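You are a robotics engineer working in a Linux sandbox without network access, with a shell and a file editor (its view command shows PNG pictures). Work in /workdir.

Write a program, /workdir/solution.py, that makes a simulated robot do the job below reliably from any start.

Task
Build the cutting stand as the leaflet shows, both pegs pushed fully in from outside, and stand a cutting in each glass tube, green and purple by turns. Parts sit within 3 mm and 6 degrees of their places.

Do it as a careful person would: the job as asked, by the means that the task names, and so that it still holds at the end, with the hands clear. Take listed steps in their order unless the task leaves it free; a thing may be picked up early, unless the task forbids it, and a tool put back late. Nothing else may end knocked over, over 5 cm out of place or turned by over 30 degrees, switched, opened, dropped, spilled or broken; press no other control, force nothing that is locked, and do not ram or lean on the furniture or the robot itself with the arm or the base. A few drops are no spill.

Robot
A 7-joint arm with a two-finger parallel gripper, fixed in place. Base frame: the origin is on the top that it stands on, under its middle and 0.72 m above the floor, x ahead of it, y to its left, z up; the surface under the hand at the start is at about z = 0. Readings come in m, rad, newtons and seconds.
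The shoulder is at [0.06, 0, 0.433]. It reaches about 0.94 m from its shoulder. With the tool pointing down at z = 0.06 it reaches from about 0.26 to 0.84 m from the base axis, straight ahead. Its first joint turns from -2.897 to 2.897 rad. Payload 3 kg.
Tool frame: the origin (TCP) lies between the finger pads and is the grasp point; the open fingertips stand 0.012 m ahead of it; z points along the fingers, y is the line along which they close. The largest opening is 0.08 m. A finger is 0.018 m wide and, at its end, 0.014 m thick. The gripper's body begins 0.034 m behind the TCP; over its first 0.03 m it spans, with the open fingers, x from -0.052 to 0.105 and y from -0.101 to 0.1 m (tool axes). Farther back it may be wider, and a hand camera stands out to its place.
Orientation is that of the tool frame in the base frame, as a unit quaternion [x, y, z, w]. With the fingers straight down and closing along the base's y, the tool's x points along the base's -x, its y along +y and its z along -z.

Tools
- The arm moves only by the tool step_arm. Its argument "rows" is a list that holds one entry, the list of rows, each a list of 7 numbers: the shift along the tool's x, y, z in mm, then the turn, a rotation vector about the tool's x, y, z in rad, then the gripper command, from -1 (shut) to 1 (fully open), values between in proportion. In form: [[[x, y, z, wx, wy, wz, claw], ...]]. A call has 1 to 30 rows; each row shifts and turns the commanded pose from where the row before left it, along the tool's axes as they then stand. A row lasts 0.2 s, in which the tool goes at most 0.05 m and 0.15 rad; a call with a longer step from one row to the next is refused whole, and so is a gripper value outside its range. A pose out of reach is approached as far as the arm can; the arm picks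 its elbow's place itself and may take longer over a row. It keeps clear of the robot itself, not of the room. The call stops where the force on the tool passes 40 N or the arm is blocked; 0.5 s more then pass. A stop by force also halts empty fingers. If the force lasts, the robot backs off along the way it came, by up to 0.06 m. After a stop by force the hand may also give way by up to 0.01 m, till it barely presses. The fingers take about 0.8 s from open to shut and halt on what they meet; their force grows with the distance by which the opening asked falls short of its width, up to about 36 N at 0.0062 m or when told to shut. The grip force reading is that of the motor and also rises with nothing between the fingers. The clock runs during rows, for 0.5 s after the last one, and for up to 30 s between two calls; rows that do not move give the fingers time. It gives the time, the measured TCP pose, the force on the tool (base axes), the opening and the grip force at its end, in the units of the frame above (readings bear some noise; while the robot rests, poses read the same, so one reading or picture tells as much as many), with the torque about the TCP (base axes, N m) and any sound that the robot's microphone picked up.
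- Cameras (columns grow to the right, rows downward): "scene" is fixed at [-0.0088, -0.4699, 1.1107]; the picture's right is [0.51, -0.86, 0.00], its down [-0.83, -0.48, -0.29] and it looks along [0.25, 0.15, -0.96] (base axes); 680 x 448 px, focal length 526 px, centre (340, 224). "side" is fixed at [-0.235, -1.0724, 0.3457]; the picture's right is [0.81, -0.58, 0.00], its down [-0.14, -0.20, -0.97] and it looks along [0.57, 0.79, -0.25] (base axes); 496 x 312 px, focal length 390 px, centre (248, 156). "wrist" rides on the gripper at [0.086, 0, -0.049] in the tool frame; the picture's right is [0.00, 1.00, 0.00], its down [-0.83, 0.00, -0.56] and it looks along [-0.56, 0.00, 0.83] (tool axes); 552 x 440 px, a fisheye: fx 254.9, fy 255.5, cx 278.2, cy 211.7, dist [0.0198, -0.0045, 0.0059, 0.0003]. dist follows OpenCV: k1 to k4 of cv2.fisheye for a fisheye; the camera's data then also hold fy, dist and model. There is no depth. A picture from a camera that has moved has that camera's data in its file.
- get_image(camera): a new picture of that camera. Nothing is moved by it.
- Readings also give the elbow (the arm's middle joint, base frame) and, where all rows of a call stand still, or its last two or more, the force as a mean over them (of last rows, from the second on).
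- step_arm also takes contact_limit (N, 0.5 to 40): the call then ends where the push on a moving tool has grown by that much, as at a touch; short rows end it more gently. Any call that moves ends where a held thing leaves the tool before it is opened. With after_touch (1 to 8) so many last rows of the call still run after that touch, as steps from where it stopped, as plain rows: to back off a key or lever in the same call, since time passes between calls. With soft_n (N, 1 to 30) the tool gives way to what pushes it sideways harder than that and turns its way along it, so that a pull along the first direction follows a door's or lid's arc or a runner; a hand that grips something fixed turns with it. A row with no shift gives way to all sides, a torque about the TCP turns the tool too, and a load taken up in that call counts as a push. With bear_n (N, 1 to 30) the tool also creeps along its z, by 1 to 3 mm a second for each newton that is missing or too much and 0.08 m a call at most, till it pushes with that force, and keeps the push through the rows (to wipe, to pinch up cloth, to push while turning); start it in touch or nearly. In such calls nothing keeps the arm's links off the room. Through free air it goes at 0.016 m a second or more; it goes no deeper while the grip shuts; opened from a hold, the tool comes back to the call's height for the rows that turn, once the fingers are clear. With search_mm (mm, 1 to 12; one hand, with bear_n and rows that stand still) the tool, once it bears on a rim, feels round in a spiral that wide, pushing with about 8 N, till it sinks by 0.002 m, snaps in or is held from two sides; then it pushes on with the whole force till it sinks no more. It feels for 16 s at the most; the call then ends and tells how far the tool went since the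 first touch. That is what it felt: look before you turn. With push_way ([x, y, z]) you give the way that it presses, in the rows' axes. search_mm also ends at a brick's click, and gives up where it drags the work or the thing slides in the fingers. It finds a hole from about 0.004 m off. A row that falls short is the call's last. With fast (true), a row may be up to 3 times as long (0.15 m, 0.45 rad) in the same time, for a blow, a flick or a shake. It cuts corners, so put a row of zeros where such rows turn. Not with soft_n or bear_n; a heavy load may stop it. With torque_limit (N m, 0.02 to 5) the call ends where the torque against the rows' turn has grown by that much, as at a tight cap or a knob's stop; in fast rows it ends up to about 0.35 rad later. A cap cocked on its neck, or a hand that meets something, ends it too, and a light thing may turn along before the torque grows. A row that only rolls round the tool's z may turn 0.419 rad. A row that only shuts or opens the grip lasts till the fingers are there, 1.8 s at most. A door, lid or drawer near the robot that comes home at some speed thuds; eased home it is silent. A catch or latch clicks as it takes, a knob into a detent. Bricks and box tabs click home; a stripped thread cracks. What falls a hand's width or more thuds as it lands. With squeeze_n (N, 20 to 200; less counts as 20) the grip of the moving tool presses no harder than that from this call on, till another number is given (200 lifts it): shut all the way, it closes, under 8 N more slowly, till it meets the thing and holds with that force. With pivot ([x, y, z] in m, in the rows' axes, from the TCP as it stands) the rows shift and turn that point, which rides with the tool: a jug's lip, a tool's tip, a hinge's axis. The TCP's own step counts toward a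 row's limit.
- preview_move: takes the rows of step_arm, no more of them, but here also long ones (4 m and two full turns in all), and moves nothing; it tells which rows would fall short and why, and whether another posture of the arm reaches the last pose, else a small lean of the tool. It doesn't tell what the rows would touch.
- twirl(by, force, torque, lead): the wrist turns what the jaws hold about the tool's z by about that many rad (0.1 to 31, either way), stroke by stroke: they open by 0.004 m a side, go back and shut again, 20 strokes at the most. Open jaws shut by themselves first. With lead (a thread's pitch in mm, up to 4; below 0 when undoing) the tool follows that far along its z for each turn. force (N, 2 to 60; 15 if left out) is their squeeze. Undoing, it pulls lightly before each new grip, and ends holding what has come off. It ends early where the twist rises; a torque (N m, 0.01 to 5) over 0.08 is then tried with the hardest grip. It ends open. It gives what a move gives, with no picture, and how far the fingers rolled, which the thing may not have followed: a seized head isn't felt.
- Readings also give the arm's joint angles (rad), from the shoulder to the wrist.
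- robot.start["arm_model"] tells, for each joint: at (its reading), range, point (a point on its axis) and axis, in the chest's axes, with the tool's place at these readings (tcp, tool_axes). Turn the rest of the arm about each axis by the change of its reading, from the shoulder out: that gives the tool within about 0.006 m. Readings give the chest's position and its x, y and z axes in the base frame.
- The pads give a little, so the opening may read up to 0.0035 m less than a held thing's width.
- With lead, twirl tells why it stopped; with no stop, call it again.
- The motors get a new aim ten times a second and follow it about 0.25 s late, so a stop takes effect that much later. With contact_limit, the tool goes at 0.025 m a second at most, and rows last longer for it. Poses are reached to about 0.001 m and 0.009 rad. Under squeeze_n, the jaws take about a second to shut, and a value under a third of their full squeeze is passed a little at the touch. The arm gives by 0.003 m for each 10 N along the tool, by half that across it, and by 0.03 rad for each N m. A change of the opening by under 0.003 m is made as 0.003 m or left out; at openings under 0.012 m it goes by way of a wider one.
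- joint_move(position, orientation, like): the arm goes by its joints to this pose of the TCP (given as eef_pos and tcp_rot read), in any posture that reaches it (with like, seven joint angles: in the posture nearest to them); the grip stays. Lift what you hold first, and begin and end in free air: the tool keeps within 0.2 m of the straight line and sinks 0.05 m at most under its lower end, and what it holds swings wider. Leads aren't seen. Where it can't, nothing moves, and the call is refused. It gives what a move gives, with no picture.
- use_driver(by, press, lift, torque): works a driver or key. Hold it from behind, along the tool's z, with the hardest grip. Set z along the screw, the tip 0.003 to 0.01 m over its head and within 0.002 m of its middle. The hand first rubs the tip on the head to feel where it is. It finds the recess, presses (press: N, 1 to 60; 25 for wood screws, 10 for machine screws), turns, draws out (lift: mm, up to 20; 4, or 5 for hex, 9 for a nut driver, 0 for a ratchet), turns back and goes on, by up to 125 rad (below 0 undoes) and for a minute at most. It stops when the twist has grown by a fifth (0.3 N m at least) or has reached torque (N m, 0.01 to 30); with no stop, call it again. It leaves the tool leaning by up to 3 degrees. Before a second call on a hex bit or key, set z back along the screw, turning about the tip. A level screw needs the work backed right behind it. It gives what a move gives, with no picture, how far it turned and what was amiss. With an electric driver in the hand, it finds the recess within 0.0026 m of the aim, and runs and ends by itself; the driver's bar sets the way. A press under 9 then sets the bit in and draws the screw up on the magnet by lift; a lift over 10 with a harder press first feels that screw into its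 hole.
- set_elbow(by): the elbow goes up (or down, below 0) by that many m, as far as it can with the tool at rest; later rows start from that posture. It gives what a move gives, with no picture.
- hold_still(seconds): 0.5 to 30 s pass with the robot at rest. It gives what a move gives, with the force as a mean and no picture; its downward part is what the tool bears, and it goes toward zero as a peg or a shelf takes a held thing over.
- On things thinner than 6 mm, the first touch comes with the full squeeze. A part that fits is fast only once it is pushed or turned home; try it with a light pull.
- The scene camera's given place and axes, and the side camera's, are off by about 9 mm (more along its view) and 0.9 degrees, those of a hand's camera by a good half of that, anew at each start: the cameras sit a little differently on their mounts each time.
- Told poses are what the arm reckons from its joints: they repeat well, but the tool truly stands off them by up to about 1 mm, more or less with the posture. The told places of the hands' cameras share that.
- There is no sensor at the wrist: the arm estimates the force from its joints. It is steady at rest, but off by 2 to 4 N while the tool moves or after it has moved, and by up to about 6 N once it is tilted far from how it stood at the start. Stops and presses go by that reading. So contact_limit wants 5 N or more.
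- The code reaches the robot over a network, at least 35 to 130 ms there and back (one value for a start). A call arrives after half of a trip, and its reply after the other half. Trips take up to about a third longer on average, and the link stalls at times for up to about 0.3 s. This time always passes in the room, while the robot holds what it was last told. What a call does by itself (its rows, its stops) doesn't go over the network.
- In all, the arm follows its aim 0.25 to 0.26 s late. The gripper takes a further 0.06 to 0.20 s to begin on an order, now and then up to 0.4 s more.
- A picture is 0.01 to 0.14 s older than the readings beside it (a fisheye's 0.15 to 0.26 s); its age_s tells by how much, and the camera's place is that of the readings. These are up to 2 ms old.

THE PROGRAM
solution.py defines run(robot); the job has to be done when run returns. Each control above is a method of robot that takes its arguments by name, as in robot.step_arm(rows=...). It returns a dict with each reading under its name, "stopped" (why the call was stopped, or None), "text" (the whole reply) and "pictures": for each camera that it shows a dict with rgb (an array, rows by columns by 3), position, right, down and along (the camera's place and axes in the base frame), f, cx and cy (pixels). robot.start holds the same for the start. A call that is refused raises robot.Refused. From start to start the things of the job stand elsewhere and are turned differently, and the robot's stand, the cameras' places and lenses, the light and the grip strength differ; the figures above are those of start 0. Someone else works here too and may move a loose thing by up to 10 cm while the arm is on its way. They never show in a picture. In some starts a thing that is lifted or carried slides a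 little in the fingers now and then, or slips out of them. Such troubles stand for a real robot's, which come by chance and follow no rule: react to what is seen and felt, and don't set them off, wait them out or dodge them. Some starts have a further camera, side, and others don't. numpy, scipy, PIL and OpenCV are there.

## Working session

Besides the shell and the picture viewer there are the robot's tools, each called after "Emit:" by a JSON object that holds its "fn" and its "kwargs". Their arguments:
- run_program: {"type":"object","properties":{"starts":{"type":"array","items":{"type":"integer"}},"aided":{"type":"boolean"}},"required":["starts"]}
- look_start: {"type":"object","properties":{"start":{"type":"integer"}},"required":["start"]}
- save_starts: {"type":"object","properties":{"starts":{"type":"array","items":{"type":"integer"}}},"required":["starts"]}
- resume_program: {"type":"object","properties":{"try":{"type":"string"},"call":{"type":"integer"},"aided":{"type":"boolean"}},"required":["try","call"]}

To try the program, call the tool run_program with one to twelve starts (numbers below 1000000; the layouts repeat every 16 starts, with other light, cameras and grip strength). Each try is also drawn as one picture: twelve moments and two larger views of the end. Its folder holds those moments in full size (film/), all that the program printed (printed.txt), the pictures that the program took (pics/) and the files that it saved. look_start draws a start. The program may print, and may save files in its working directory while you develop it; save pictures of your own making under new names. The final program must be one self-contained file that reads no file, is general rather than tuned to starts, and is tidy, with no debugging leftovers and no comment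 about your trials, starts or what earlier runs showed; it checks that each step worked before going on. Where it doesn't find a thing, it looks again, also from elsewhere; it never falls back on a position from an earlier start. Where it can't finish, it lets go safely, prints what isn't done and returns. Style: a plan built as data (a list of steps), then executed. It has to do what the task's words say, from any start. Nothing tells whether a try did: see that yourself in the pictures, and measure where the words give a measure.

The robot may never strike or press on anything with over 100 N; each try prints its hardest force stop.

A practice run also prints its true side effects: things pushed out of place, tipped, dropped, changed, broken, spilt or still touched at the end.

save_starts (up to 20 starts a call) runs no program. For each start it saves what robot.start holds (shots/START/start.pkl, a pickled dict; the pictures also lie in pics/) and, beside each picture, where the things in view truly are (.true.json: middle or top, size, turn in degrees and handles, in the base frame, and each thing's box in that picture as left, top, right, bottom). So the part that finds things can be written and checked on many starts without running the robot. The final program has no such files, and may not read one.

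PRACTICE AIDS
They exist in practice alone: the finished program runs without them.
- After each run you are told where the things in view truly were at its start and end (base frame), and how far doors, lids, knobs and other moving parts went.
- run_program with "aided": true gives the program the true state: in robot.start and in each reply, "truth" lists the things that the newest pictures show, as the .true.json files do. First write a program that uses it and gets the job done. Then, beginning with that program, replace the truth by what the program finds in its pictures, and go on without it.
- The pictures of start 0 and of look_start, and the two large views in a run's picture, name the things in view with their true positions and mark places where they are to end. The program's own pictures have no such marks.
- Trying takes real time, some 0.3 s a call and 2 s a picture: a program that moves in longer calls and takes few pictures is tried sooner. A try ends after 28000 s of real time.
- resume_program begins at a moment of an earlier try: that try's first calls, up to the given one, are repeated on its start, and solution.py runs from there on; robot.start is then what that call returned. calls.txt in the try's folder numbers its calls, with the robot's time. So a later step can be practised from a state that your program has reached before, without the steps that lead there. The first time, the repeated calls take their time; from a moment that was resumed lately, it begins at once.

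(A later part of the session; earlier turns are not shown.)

```bash
cd /workdir && wc -l src/* && cat build.sh && cat devtail.py && cat src/00_head.py src/10_shapes.py
```

```text
   100 src/00_head.py
   301 src/10_shapes.py
   302 src/20_vision.py
   160 src/25_plants.py
   281 src/30_reach.py
   105 src/40_arm.py
   124 src/50_grips.py
   191 src/55_plan.py
   328 src/70_bench.py
   284 src/75_work.py
   228 src/80_job.py
    72 src/90_run.py
  2476 total
#!/bin/bash
cd /workdir
if [ "$1" = final ]; then cat src/*.py | grep -v '# dev$' > solution.py; else cat src/*.py devtail.py > solution.py; fi
[ -n "$2" ] && cat $2 >> solution.py
python -c "import ast;ast.parse(open('solution.py').read())" && wc -l solution.py


# dev recorder
import pickle as _pickle, time as _time, traceback as _tb
np.set_printoptions(precision=2, suppress=True, linewidth=200)
_S = {'n': 0, 'bench': None, 't': 0}
import builtins as _bi
def _log(*a):
    with open('log.txt', 'a') as f: _bi.print(*a, file=f)
_OUT = []
def print(*a):
    _log('!!', *a); _OUT.append(' '.join(map(str, a)))
def show(T): return np.concatenate([T[:3, 3] * 1000, Rotation.from_matrix(T[:3, :3]).as_euler('xyz', degrees=True)]).round(2)
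def _state(bench):
    every = list(dict.fromkeys(bench.bodies + bench.parts)); w = _S.get('worker')
    return dict(known=[b in bench.bodies for b in every], homes=[(every.index(b), T) for b, T in w.homes.items()], opening=bench.arm.opening,
                grip=None if w.grip is None else tuple(w.grip), anchor=w.anchor, way_out=w.way_out, step=_S.get('step'), aim=bench.arm.aim,
                bodies=[(b.name, b.kind, b.colour, b.at().copy(), b.T.copy(), b.parent.name if b.parent else None) for b in every],
                mounts={k: m.T.copy() for k, m in bench.arm.mounts.items()}, tool=bench.arm.T.copy())
def note(*a):
    _log(f'[{_S["n"]}]', *a)
    if _S['bench'] is not None:
        with open('notes.pkl', 'ab') as f: _pickle.dump((_S['n'], str(a[0]), _state(_S['bench'])), f)
_CAP = 9
def checkpoint(worker, step):
    if len(_OUT) > _CAP: raise RuntimeError('cap')
    _S['bench'] = worker.bench; _S['worker'] = worker; _S['step'] = [(i, j) for i, st in enumerate(PLAN) for j, x in enumerate(st) if x is step][0]
    note('=== step', step[0], 't', _S['t'], 'cpu', round(_time.process_time()))
class _Rec:
    def __init__(s, r):
        s.r, s.start, s.Refused, s.f = r, r.start, r.Refused, open('rec.pkl', 'wb')
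        _pickle.dump(('start', {}, dict(r.start)), s.f)
    def __getattr__(s, name):
        def call(**kw):
            _S['n'] += 1
            try:
                out = getattr(s.r, name)(**kw)
            except s.Refused as e:
                _pickle.dump((name, kw, str(e)), s.f); s.f.flush(); _log(f'  [{_S["n"]}] REFUSED {name}: {e}'); raise
            _pickle.dump((name, kw, dict(out)), s.f); s.f.flush()
            _S['t'] = out.get('time_s', _S['t'])
            if name != 'get_image' and out.get('stopped'): _log(f'  [{_S["n"]}] STOP {out["stopped"].replace("stopped in ", "").replace(": the force on the tool changed by as much as was asked; the commanded pose now lies on the row" + chr(39) + "s line, as far along as the tool got", " touch")} F={out.get("force")}')
            if name != 'get_image' and 'sound' in out.get('text', ''): _log(f'  [{_S["n"]}]', [l for l in out['text'].split('\n') if 'sound' in l])
            return out
        return call
_run = run
def run(robot):
    t = _time.time()
    try:
        _run(_Rec(robot))
    except Exception:
        print(_tb.format_exc())
    _bi.print(len(_OUT), 'messages; last:', ' | '.join(x[-400:] if 'Traceback' in x else x[:90] for x in _OUT[-2:]), 'real', round(_time.time() - t))
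"""Builds the cutting stand, fills it with glass tubes and stands a cutting in each tube."""
import collections
import contextlib
import copy
import functools
import heapq
import itertools

import cv2
import numpy as np
from scipy.optimize import least_squares
from scipy.spatial.transform import Rotation

MM = 1e-3
DEG = np.pi / 180
EX, EY, EZ = np.eye(3)


class Trouble(Exception):
    """A step didn't work out; it may be tried again."""


# ---------------------------------------------------------------- poses (4 x 4, metres)

def unit(v):
    v = np.asarray(v, float)
    return v / np.maximum(np.linalg.norm(v, axis=-1, keepdims=True), 1e-12)


def pose(position=(0, 0, 0), turn=(0, 0, 0)):
    """The pose with this position and this rotation vector; both may be stacks."""
    position, turn = np.broadcast_arrays(np.asarray(position, float), np.asarray(turn, float))
    T = np.zeros(position.shape[:-1] + (4, 4))
    T[..., :3, :3] = Rotation.from_rotvec(turn.reshape(-1, 3).copy()).as_matrix().reshape(turn.shape + (3,))
    T[..., :3, 3] = position
    T[..., 3, 3] = 1
    return T


def turned(yaw):
    return pose(turn=np.multiply.outer(yaw, EZ))


def spot(x, y, z, yaw=0.0):
    """A pose from mm and degrees."""
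    return pose(np.array([x, y, z]) * MM, yaw * DEG * EZ)


def frame(position, z, x):
    """The pose whose z axis is z and whose x axis is as near to x as can be."""
    z = unit(z)
    x = unit(x - z * np.dot(x, z))
    T = np.eye(4)
    T[:3] = np.column_stack([x, np.cross(z, x), z, position])
    return T


def inv(T):
    return np.linalg.inv(T)


def moved(T, shift):
    """The pose T, shifted in the base's axes."""
    T = T.copy()
    T[..., :3, 3] += shift
    return T


def carry(T, points):
    return np.asarray(points) @ T[:3, :3].T + T[:3, 3]


def twist(T):
    """Shift and rotation vector of a pose, as six numbers."""
    return np.concatenate([T[:3, 3], Rotation.from_matrix(T[:3, :3]).as_rotvec()])


def gap(A, B):
    """Distance and angle between two poses."""
    d = twist(inv(A) @ B)
    return np.linalg.norm(d[:3]), np.linalg.norm(d[3:])


def blend(A, B, share):
    d = twist(inv(A) @ B)
    return A @ pose(np.multiply.outer(share, d[:3]), np.multiply.outer(share, d[3:]))


def heading(angle):
    return np.array([np.cos(angle), np.sin(angle), 0.0])


def yaw_of(T):
    return np.arctan2(T[1, 0], T[0, 0])


def steps(reach, step):
    """Offsets from -reach to reach, the small ones first."""
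    count = int(round(reach / step))
    return np.array(sorted(np.arange(-count, count + 1) * step, key=abs))


# ---------------------------------------------------------------- shapes of the things

class Shape:
    """Solid blocks, and the edges that show in a picture. Sizes are given in mm."""

    SAMPLES = np.linspace(-0.4, 0.4, 5)

    def __init__(self, piece=7.0, opaque=True):
        self.piece, self.opaque = piece, opaque
        self.points = np.zeros((0, 5, 3))
        self.outward = np.zeros((0, 3))
        self.blocks, self.bores, self.rods, self.feet = [], [], [], []

    def _add(self, points, outward):
        self.points = np.concatenate([self.points, points * MM])
        self.outward = np.concatenate([self.outward, np.broadcast_to(unit(outward), (len(points), 3))])

    def _shares(self, length, least=1):
        count = max(least, int(round(length / self.piece)))
        return (np.arange(count)[:, None] + 0.5 + self.SAMPLES) / count

    def line(self, a, b, outward):
        a, b = np.array(a, float), np.array(b, float)
        trim = unit(b - a) * min(1.0, 0.1 * np.linalg.norm(b - a))
        a, b = a + trim, b - trim
        self._add(a + self._shares(np.linalg.norm(b - a))[..., None] * (b - a), outward)
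        return self

    def ring(self, centre, radius, radial, axial, axis=2):
        """A circle round an axis; its edge faces outward by these shares of the radius and of the axis."""
        angle = 2 * np.pi * self._shares(2 * np.pi * radius, 12)
        spoke = np.roll(np.stack([0 * angle, np.cos(angle), np.sin(angle)], -1), axis, -1)
        self._add(np.array(centre) + radius * spoke, radial * spoke[:, 2] + axial * np.eye(3)[axis])
        return self

    def oblong(self, centre, half, axis, radial, axial):
        """A rectangle square to an axis."""
        axes = np.eye(3)
        for i, j in itertools.permutations([k for k in range(3) if k != axis]):
            for side in (-1, 1):
                middle = np.array(centre) + side * half[i] * axes[i]
                self.line(middle - half[j] * axes[j], middle + half[j] * axes[j],
                          radial * side * axes[i] + axial * axes[axis])
        return self

    def solid(self, low, high):
        low, high = np.array(low) * MM, np.array(high) * MM
        self.blocks.append(np.concatenate([(low + high) / 2, (high - low) / 2]))
        return self

    def box(self, low, high, foot=True):
        """A block with its edges; foot tells whether the lower ones are among them."""
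        low, high = np.array(low, float), np.array(high, float)
        centre, half = (low + high) / 2, (high - low) / 2
        for side in (1, -1) if foot else (1,):
            self.oblong(centre + side * half[2] * EZ, half, 2, 1, side)
        for sx, sy in itertools.product((-1, 1), repeat=2):
            corner = centre + half * [sx, sy, 0]
            self.line(corner - half[2] * EZ, corner + half[2] * EZ, [sx, sy, 0])
        return self.solid(low, high)

    def bore(self, centre, half, axis, is_round, sides=(-1, 1)):
        """A hole in the last block."""
        centre = np.array(centre, float)
        for side in sides:
            mouth = centre + side * half[axis] * np.eye(3)[axis]
            if is_round:
                self.ring(mouth, half[0], -1, side)
            else:
                self.oblong(mouth, half, axis, -1, side)
        self.bores.append((len(self.blocks) - 1, centre * MM, np.array(half) * MM, is_round))
        return self

    def rod(self, a, b, radius, facing=(0, 0, 0)):
        """A cylinder, or the quarter of one that faces this way, of which the outlines show."""
        a, b = np.array(a, float), np.array(b, float)
        spine = a + self._shares(np.linalg.norm(b - a))[..., None] * (b - a)
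        self.rods.append((spine * MM, unit(b - a), radius * MM, unit(facing)))
        return self

    def cushion(self, centre, half, fillet):
        """A block with rounded edges."""
        centre, core = np.array(centre), np.array(half) - fillet
        for axis, *sides in itertools.product(range(3), (-1, 1), (-1, 1)):
            facing, along = np.roll([0, *sides], axis), np.eye(3)[axis]
            self.rod(centre + core * (facing - along), centre + core * (facing + along), fillet, facing)
        return self.solid(centre - core - 0.7 * fillet, centre + core + 0.7 * fillet)

    def foot(self, radius, fillet):
        """The rounded lower end of a cylinder that stands on the origin."""
        self.feet.append((np.pi * self._shares(np.pi * radius, 8)[..., None], radius * MM, fillet * MM))
        return self

    def radius(self):
        return max(np.linalg.norm(np.abs(block[:3]) + block[3:]) for block in self.blocks)

    def edges(self, eye):
        """Pieces of edge, five points each, and their outward directions, for an eye at this place."""
        points, outward = [self.points], [self.outward]
        for spine, axis, radius, facing in self.rods:
            away = eye - spine[0, 0]
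            away = away - axis * (away @ axis)
            share = min(radius / np.linalg.norm(away), 0.99)
            for side in (-1, 1):
                normal = share * unit(away) + side * np.sqrt(1 - share ** 2) * np.cross(axis, unit(away))
                if (normal - 0.68 * facing) @ facing >= 0:
                    points.append(spine + radius * normal)
                    outward.append(np.tile(normal, (len(spine), 1)))
        for angle, radius, fillet in self.feet:
            side = unit(np.cross(eye, EZ))
            normal = np.cos(angle) * side + np.sin(angle) * np.cross(unit(eye), side)
            points.append((radius - fillet) * unit(normal * [1, 1, 0]) + fillet * (normal + EZ))
            outward.append(normal[:, 2])
        return np.concatenate(points), np.concatenate(outward)

    def hides(self, eye, points):
        """Which points lie behind the blocks for an eye at this place."""
        hidden = np.zeros(len(points), bool)
        ray = points - eye
        ray[np.abs(ray) < 1e-9] = 1e-9
        for index, block in enumerate(self.blocks):
            a, b = (block[:3] - block[3:] - eye) / ray, (block[:3] + block[3:] - eye) / ray
            near, far = np.minimum(a, b).max(1).clip(0), np.maximum(a, b).min(1).clip(None, 1)
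            hit = near < far
            if not hit.any():
                continue
            passage = eye + np.stack([near, far])[..., None] * ray
            for owner, centre, half, is_round in self.bores:
                if owner == index:
                    off = np.abs(passage - centre) / (half + 1e-5)
                    inside = off.max(-1) < 1
                    if is_round:
                        inside &= np.hypot(off[..., 0], off[..., 1]) < 1
                    hit &= ~inside.all(0)
            hidden |= hit
        return hidden


HOLES = np.arange(-2, 3) * 40.0     # mm along the stand
RACK_HOLES = np.arange(-2, 3) * 50.0
END_AT = 118.0
BASE_TOP, CUP_DEPTH = 22.0, 3.0
TENON, LOW_SEAT, TOP_SEAT, END_TOP, PEG_HEIGHT = 18.0, 24.0, 66.0, 101.0, 84.3
RAIL_THICK = 10.0
TUBE_LENGTH, TUBE_RADIUS = 115.0, 12.4
STEM_LENGTH, STEM_RADIUS, LEAF_AT = 157.0, 2.5, 130.0
SHEET = 8.0                         # the tray and the board are this thick


def base_shape():
    """Origin in the middle of the top, x along it."""
    s = Shape().box([-138, -42, -BASE_TOP], [138, 42, 0], foot=False)
    for x in (-END_AT, END_AT):
        s.bore([x, 0, -10], [6.3, 15.5, 10], 2, False, sides=(1,))
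    for x in HOLES:
        s.bore([x, 0, -CUP_DEPTH / 2], [13.5, 13.5, CUP_DEPTH / 2], 2, True, sides=(1,))
    return s


def rail_shape(slot):
    """Origin in the middle of the rail, x along it."""
    half = RAIL_THICK / 2
    s = Shape().box([-138, -28, -half], [138, 28, half])
    for x in (-END_AT, END_AT):
        s.bore([x, 0, 0], [6.3, slot / 2, half], 2, False)
    for x in HOLES:
        s.bore([x, 0, 0], [13, 13, half], 2, True)
    return s


def end_shape():
    """Origin between the shoulders that rest on the base, x through the thickness, z up."""
    s, half = Shape(5.0), 5.9
    profile = [(0, -TENON), (15, -TENON), (15, 0), (26, 0), (26, LOW_SEAT), (20, LOW_SEAT), (20, TOP_SEAT),
               (14, TOP_SEAT), (14, END_TOP - 2.5), (11.6, END_TOP), (0, END_TOP)]
    for side in (-1, 1):
        corners = np.array([(0, side * y, z) for y, z in profile])
        normals = side * np.cross(unit(np.diff(corners, axis=0)), EX)
        for a, b, normal in zip(corners, corners[1:], normals):
            for face in (-1, 1):
                s.line(a + half * face * EX, b + half * face * EX, normal + face * EX)
        for corner, before, after in zip(corners[1:], normals, normals[1:]):
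            s.line(corner - half * EX, corner + half * EX, before + after)
    for width, low, high in ((15, -TENON, 0), (26, 0, LOW_SEAT), (20, LOW_SEAT, TOP_SEAT),
                             (11.6, END_TOP - 2.5, END_TOP), (14, TOP_SEAT, END_TOP - 2.5)):
        s.solid([-half, -width, low], [half, width, high])
    return s.bore([0, 0, PEG_HEIGHT], [half, 4.5, 4.4], 0, False)


def peg_shape():
    """Origin where the shaft leaves the head, x along the shaft."""
    s = Shape(4.0).cushion([-8, 0, 0], [8, 7, 7], 2).rod([1, 0, 0], [20.5, 0, 0], 4.1)
    s.ring([20.5, 0, 0], 4.1, 1, 0, axis=0).ring([24, 0, 0], 2.8, 0.3, 1, axis=0)
    return s.solid([0, -2.8, -2.8], [23.7, 2.8, 2.8])


def tube_shape():
    """Origin in the middle of the bottom, z up."""
    s = Shape(opaque=False).rod([0, 0, 10], [0, 0, TUBE_LENGTH - 5], TUBE_RADIUS).foot(TUBE_RADIUS, 10)
    s.ring([0, 0, TUBE_LENGTH], 13.5, 1, 1).ring([0, 0, TUBE_LENGTH], 12, -1, 1)
    return s.solid([-TUBE_RADIUS, -TUBE_RADIUS, 0], [TUBE_RADIUS, TUBE_RADIUS, TUBE_LENGTH])


def cutting_shape():
    """Origin at the cut end, z along the stem, y along the wide pair of leaves."""
    s = Shape(opaque=False).solid([-STEM_RADIUS, -STEM_RADIUS, 0], [STEM_RADIUS, STEM_RADIUS, LEAF_AT])
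    s.solid([-10, -22, LEAF_AT], [10, 22, LEAF_AT + 12]).solid([-4, -34, LEAF_AT + 5], [4, 34, LEAF_AT + 12])
    return s.solid([-16, -10, LEAF_AT + 13], [16, 10, STEM_LENGTH])


def sheet_shape(half, low, high):
    """A flat sheet with rounded corners."""
    s = Shape(10.0).solid([-half, low, 0], [half, high, SHEET])
    for y, side in ((low, -1), (high, 1)):
        s.line([15 - half, y, SHEET], [half - 15, y, SHEET], [0, side, 1])
        s.line([side * half, low + 15, SHEET], [side * half, high - 15, SHEET], [side, 0, 1])
    return s


def board_shape():
    """Origin on the table under the middle of the tubes' rack, x along it, y towards the cuttings' rack."""
    s = sheet_shape(130, -75, 205).box([-122, 100, SHEET], [122, 130, 58]).box([-122, -20, SHEET], [122, 20, 48])
    for x in RACK_HOLES:
        s.bore([x, 0, 28], [13.4, 13.4, 20], 2, True, sides=(1,))
    return s


def tray_shape():
    """Origin on the table under the lower rail's place, x along the rails, y away from the ends' holder."""
    s = sheet_shape(140, -134.5, 125.5).box([-30, -110, SHEET], [120, -70.5, 26])
    for x in (-62, 62):
        s.solid([x - 4, -35, SHEET], [x + 4, 122, 14.5])
    return s.solid([-127, -81, SHEET], [-55, -73, 10.5])


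LEAFLET_LEAN = pose([0, 0, 0.003], -30 * DEG * EX)


def leaflet_shape():
    """Origin in the middle of the lower edge, z up the page, y behind it, where its prop and foot are."""
    s = Shape(14.0).solid([-210, 0, 0], [210, 170, 297]).oblong([0, 0, 148.5], [210, 0, 148.5], 1, 1, -1)
    s.oblong([101.5, 0, 46], [91, 0, 28], 1, 0, -1)
    for height in (96, 183, 269):
        s.line([-200, 0, height], [200, 0, height], -EY)
    return s


def counter_shape():
    """The kitchen counter with what stands on it, in the board's axes."""
    return Shape(opaque=False).solid([-345, 424, 0], [900, 1200, 185]).solid([-345, 680, 0], [900, 1200, 450])


def mounting_shape():
    """The robot's plate with the pedestal and the pole, and the arm's foot, in the base frame."""
    s = Shape().solid([-198, -131, 68], [147, 217, 100]).solid([-195, 138, 100], [-131, 202, 1200])
    for x, y in ((110, 45), (85, 85), (45, 110)):
        s.solid([-x, -y, 0], [x, y, 68])
    return s.solid([-102, -96, 100], [90, 96, 190]).solid([-30, -62, 100], [130, 62, 250])


def table_shape():
    return Shape(opaque=False).solid([-2000, -2000, -200], [2000, 2000, 0])


@functools.lru_cache(None)
def hand_shape(opening, camera=True):
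    """The fingers, the body with its box, the flange and the camera, in the tool's axes."""
    s, y = Shape(), opening / MM / 2
    for inner, outer, low, high in ((0, 14, -6, 12), (7, 22, -18, -4), (12, 27, -36, -16)):
        s.solid([-9.5, y + inner, low], [9.5, y + outer, high]).solid([-9.5, -y - outer, low], [9.5, -y - inner, high])
    s.solid([-23, -103, -60], [23, 103, -34]).solid([-32, -105, -125], [32, 105, -60])
    s.solid([-53, -18, -84], [-23, 18, -37]).solid([-75, -75, -152], [45, 45, -108])
    return s.solid([68, -17, -88], [110, 17, -38]).solid([28, -7, -102], [80, 7, -68]) if camera else s


class Body:
    """A thing with its pose T: in the base frame, or in the axes of the body that it rides on."""

    def __init__(self, name, shape, T=None, parent=None, kind=None, colour=None):
        self.name, self.shape, self.kind, self.colour = name, shape, kind or name, colour
        self.T, self.parent = np.eye(4) if T is None else T, parent

    def chain(self):
        """The body itself and all that carry it."""
        return [self] + (self.parent.chain() if self.parent else [])

    def at(self, tool=None):
        """The pose in the base frame; tool, if given, stands for the pose of the hand."""
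        if self.name == "hand" and tool is not None:
            return tool
        return self.parent.at(tool) @ self.T if self.parent else self.T

    def ride(self, parent):
        """Stays where it is, but goes with this body from now on."""
        T = self.at()
        self.parent, self.T = parent, inv(parent.at()) @ T if parent else T

    def put(self, T):
        self.T = inv(self.parent.at()) @ T if self.parent else T
```

```bash
cd /workdir && cat src/40_arm.py src/50_grips.py
```

```text
# ---------------------------------------------------------------- driving the arm

WIDEST = 0.08
ROW_TIME = 0.2


class Arm:
    """The robot's controls, in terms of poses in the base frame."""

    def __init__(self, robot):
        self.robot = robot
        self.mishaps = (Trouble, robot.Refused, ValueError, LookupError)       # what may end a step early
        self.hand = Body("hand", None)
        self.mounts = collections.defaultdict(Mount)
        self._note(robot.start)
        self.aim = self.T       # the commanded pose, from which the next rows go on
        self.opening = min(self.width, WIDEST)
        self.first = {name: self._view(name, picture) for name, picture in robot.start["pictures"].items()}
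        self.at_rest = True

    @property
    def T(self):
        return self.hand.T

    def _note(self, reply):
        self.hand.T = pose(reply["eef_pos"])
        self.hand.T[:3, :3] = Rotation.from_quat(reply["tcp_rot"]).as_matrix()
        self.q, self.stopped = np.array(reply["joint angles"], float), reply.get("stopped")
        self.width, self.squeeze = reply["width"], reply["grasp_force"]
        self.force = np.array(reply["force"], float)  # dev
        self.hand.shape = hand_shape(round(self.width, 3))
        self.at_rest = False

    def _view(self, camera, picture):
        return View(picture, self.mounts[camera], self.T, round(self.width, 3))

    def _send(self, moves, **options):
        claw = float(np.clip(2 * self.opening / WIDEST - 1, -1, 1))
        rows = [[float(v) for v in move * [1e3, 1e3, 1e3, 1, 1, 1]] + [claw] for move in moves]
        self._note(self.robot.step_arm(rows=[rows], **options))

    def _arrived(self, aim):
        """Notes the commanded pose, unless the tool has stayed far from it."""
        distance, angle = gap(self.T, aim)
        near = distance < 0.005 and angle < 0.04
        self.aim = aim if near else self.T
        return near

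    def glide(self, corners, speed=0.06, touch=None, rest=False, **options):
        """Goes straight from pose to pose; touch (N) ends it at a contact. Tells whether it got there."""
        way = [self.aim] + list(corners)
        poses = line_up(way, speed * ROW_TIME, 0.06)
        moves = [twist(move) for move in inv(poses[:-1]) @ poses[1:]] + [np.zeros(6)] * (2 if rest else 0)
        if touch:
            options["contact_limit"] = touch
        for some in np.array_split(np.array(moves), -(-len(moves) // 30)):
            self._send(some, **options)
            if self.stopped:
                poses = line_up(way, 0.0003, 0.003)
                self._arrived(poses[np.argmin(((poses - self.T)[:, :3] ** 2 @ [0.01, 0.01, 0.01, 1]).sum(1))])
                return False
        self.at_rest = rest
        return self._arrived(way[-1])

    def land(self, T, tip, axis, tolerances):
        """Goes to T, and comes at it anew along an axis till a tip is as near to its place as the tolerances ask.

        tip is in the tool's axes; each tolerance is a direction, divided by the miss that is allowed along it.
        """
        way = [T]
        for _ in range(8):
            self.aim = blend(self.aim, self.T, 0.4)
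            if not self.glide(way, touch=10, rest=True):
                return False
            note("      land", (carry(self.T, tip) - carry(T, tip)) @ tolerances.T)  # dev
            if np.linalg.norm(tolerances @ (carry(self.T, tip) - carry(T, tip))) < 1:
                break
            way = [moved(T, 0.002 * axis), T]
        return True

    def jaws(self, opening, squeeze=None):
        self.opening = min(opening, WIDEST)
        self._send(np.zeros((3, 6)), **({"squeeze_n": squeeze} if squeeze else {}))
        self.at_rest = True

    def swing(self, q):
        """Goes by its joints to this posture, in halves if the robot won't do it at once. Tells whether it got there."""
        T = forward(q)[0]
        try:
            self._note(self.robot.joint_move(position=T[:3, 3].tolist(), like=q.tolist(),
                                             orientation=Rotation.from_matrix(T[:3, :3]).as_quat().tolist()))
        except self.robot.Refused:
            return np.abs(q - self.q).max() > 0.6 and self.swing((self.q + q) / 2) and self.swing(q)
        self._arrived(T)
        return not self.stopped

    def look(self, camera="wrist"):
        if not self.at_rest:
            self._send(np.zeros((1, 6)))
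            self.at_rest = True
        view = self._view(camera, self.robot.get_image(camera=camera)["pictures"][camera])
        self.hand.T = view.tool
        return view


# ---------------------------------------------------------------- grips

# T is the tool's pose in the part's axes; the fingers come at the part with this opening and close to this width.
Grip = collections.namedtuple("Grip", "T width opening cost")
TIPS = {"end": [(0, 0, -TENON)], "rail": [(-END_AT, 0, -5), (END_AT, 0, -5)], "peg": [(24, 0, 0)],
        "tube": [(0, 0, 0)], "cutting": [(0, 0, 0)]}    # the points that go in first


def grips_at(point, closing, tilt, width, cost, spare=14):
    """The two grips, one each way round, that point down the part's z and then lean about the closing direction."""
    T = frame(np.array(point) * MM, -EZ, np.cross(closing, -EZ)) @ pose(turn=tilt * DEG * EY)
    return [Grip(T @ turned(turn), width * MM, (width + spare) * MM, cost) for turn in (0, np.pi)]


def fingertip(tilt):
    """How far the fingers' lowest corner lies under the TCP, in mm, when the tool leans by so many degrees."""
    return 12 * np.cos(tilt * DEG) + 9.5 * np.abs(np.sin(tilt * DEG))


def poor_sight(kind, grip):
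    """A cost for a grip with which the hand's camera sees the part's tips badly."""
    camera, tips = grip.T @ CAMERA, np.array(TIPS[kind]) * MM
    if kind == "rail":
        slots = carry(inv(camera), tips)
        return 1.2 * (np.abs(np.arctan2(slots[:, 1], slots[:, 2]) / DEG + 12).min() > 27)
    return (max(26 - np.arccos(unit(camera[:3, 3] - tips[0])[2]) / DEG, 0) / 12) ** 2


@functools.lru_cache(None)
def grips(kind):
    """All the grips that are worth trying on a kind of part."""
    found = []
    if kind == "end":
        for tilt in steps(90, 15):
            found += grips_at((0, 0, 86), EX, tilt, 11.8, 0, 16)
            for x in steps(10, 2.5) if tilt else [0]:
                found += grips_at((x, 0, 88), EY, tilt, 28, 1 + abs(x) / 10)
    elif kind == "rail":
        for x, tilt, above in itertools.product(steps(96, 8), steps(50, 10), (-8.5, -3.5)):
            found += grips_at((x, 0, above + fingertip(tilt)), EY, tilt, 56, (x / 45) ** 2 + 1.5 * (above > -5), 12)
    elif kind == "base":        # a finger in each of two cups
        return [grip for x in (-20, 20, -60, 60) for grip in grips_at((x, 0, 8), EX, 0, 20, abs(x) / 20, 6)]
    elif kind == "tray":        # across the ends' holder
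        return [grip for x, tilt in itertools.product(range(-15, 106, 15), steps(30, 15))
                for grip in grips_at((x, -90.2, 13 + fingertip(tilt)), EY, tilt, 39.5, abs(x) / 60 + abs(tilt) / 30)]
    elif kind == "peg":
        for tilt, back in itertools.product(steps(60, 15), (0, 3)):
            x = -2 - back - fingertip(90 - abs(tilt)) * (tilt <= 0) - 12 * (tilt > 0)
            found += grips_at((x, 0, fingertip(tilt) - 5.2), EY, tilt, 14, 0.1 * back, 12)
        for tilt in steps(75, 15):
            found += grips_at((4, 0, fingertip(tilt) - 5.2), EX, tilt, 39.5, 1, 12)
        return [grip._replace(T=pose(turn=quarter * np.pi / 2 * EX) @ grip.T) for quarter in range(4) for grip in found]
    else:
        for yaw, tilt in itertools.product(range(0, 180, 15), steps(90, 15)):
            found += grips_at((0, 0, TUBE_LENGTH - 13), heading(yaw * DEG), tilt, 2 * TUBE_RADIUS, 0)
    found = [grip._replace(cost=grip.cost + poor_sight(kind, grip)) for grip in found]
    if kind == "rail":
        found += [grip._replace(T=pose(turn=np.pi * EX) @ grip.T) for grip in found]
    return found


def skewed_grips(kind):
    """Grips that are set a little askew and open less widely, for a part in a tight spot."""
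    usual, draw = grips(kind), np.random.default_rng(0)
    offsets = draw.uniform(-1, 1, (8000, 6)) * spread([2, 3, 1.5], [15, 7, 15]) - spread([0, 0, 1.5], 0)
    spares = draw.choice([0.006, 0.01], len(offsets))
    return [Grip(grip.T @ change, grip.width, grip.width + spare, grip.cost + 3 * np.linalg.norm(change - np.eye(4)))
            for grip, change, spare in zip(itertools.cycle(usual), pose(offsets[:, :3], offsets[:, 3:]), spares)]


def stem_tools(cutting, ways):
    """Poses of the tool in a cutting's axes. Each way gives, in mm and degrees: the height on the stem, the roll round
    it from straight above, the tilt towards the leaves, the skew, how far the fingers reach under the stem, and a turn.
    """
    height, roll, tilt, skew, under, turn = np.asarray(ways, float).T
    down = frame((0, 0, 0), EZ, 0.01 * EX - cutting.at()[2, :3])
    x = -6 * np.clip(tilt / 15, -1, 1)
    z = (fingertip(tilt) - under + x * np.sin(tilt * DEG)) / np.cos(tilt * DEG)
    return (down @ pose(np.outer(height * MM, EZ), np.outer(roll * DEG, EZ)) @ frame((0, 0, 0), EX, EZ)
            @ turned(skew * DEG) @ pose(turn=np.outer(tilt * DEG, EY)) @ pose(-MM * np.column_stack([x, 0 * x, z]))
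            @ turned(np.pi * (turn > 0)))


def stem_grips(cutting):
    """Firm grips on a cutting's stem, with which it can be stood in a tube."""
    lying = abs(cutting.at()[2, 2]) < 0.7
    ways = np.array(list(itertools.product((116, 106, 94, 80), steps(16, 4) if lying else range(0, 360, 15),
                                           range(-60, 16, 15), [0], (4.5, 7, 10) if lying else [10], (0, 1))))
    costs = (116 - ways[:, 0]) / 30 + lying * np.abs(ways[:, 1]) / 20 + 0.12 * (10 - ways[:, 4])
    tools = stem_tools(cutting, ways)
    costs += 1.5 * ((tools @ CAMERA)[:, 2, 3] > LEAF_AT * MM)       # the leaves would hide the stem from the camera
    return [Grip(T, 2 * STEM_RADIUS * MM, 0.016, cost) for T, cost in zip(tools, costs)]


def scant_grips(cutting, room):
    """The grips that find the most room on a cutting in a tight spot; they only serve to move it elsewhere."""
    draw, found = np.random.default_rng(0), []
    for skew, opening in ((6, 0.014), (28, 0.024)):
        hand, own = hand_shape(opening), Room([cutting])
        high = np.array([124, 35, 60, skew, 6, 1])
        low = np.array([6, -35, -60, -skew, 2, -1])
        ways = draw.uniform(low, high, (4000, 6))
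        for scale in 0.1 * 0.65 ** np.arange(6):
            tools = cutting.at() @ stem_tools(cutting, ways)
            gaps = np.minimum((room.gaps(tools, hand, 0.012) - room.least.clip(-0.004)).min(1), own.gap(tools, hand) + 0.004)
            gaps = np.minimum(gaps, 0.3 * spare_reach(tools) - 0.002).clip(None, 0.004) + 0.3 * MM * ways[:, 4]
            best = ways[np.argsort(-gaps)[:50]]
            costs = 3 + skew / 20 - best[:, 4] / 3
            found += [Grip(T, 2 * STEM_RADIUS * MM, opening, cost) for T, cost in zip(stem_tools(cutting, best), costs)]
            ways = np.clip(np.repeat(best, 12, 0) + scale * (high - low) * draw.normal(size=(600, 6)), low, high)
    return found


def pinched(kind, T, grip):
    """The pose in the tool's axes that a part at T takes as the pads close on it."""
    across = T[1, :3]
    if kind in ("tube", "cutting"):
        normal = T[:3, :3] @ unit(across * [1, 1, 0])
    else:
        normal = T[:3, :3] @ np.round(across)
    T = pose(turn=np.cross(normal, EY)) @ T
    return moved(T, -EY * carry(T, np.zeros(3) if kind == "cutting" else grip.T[:3, 3]))
```

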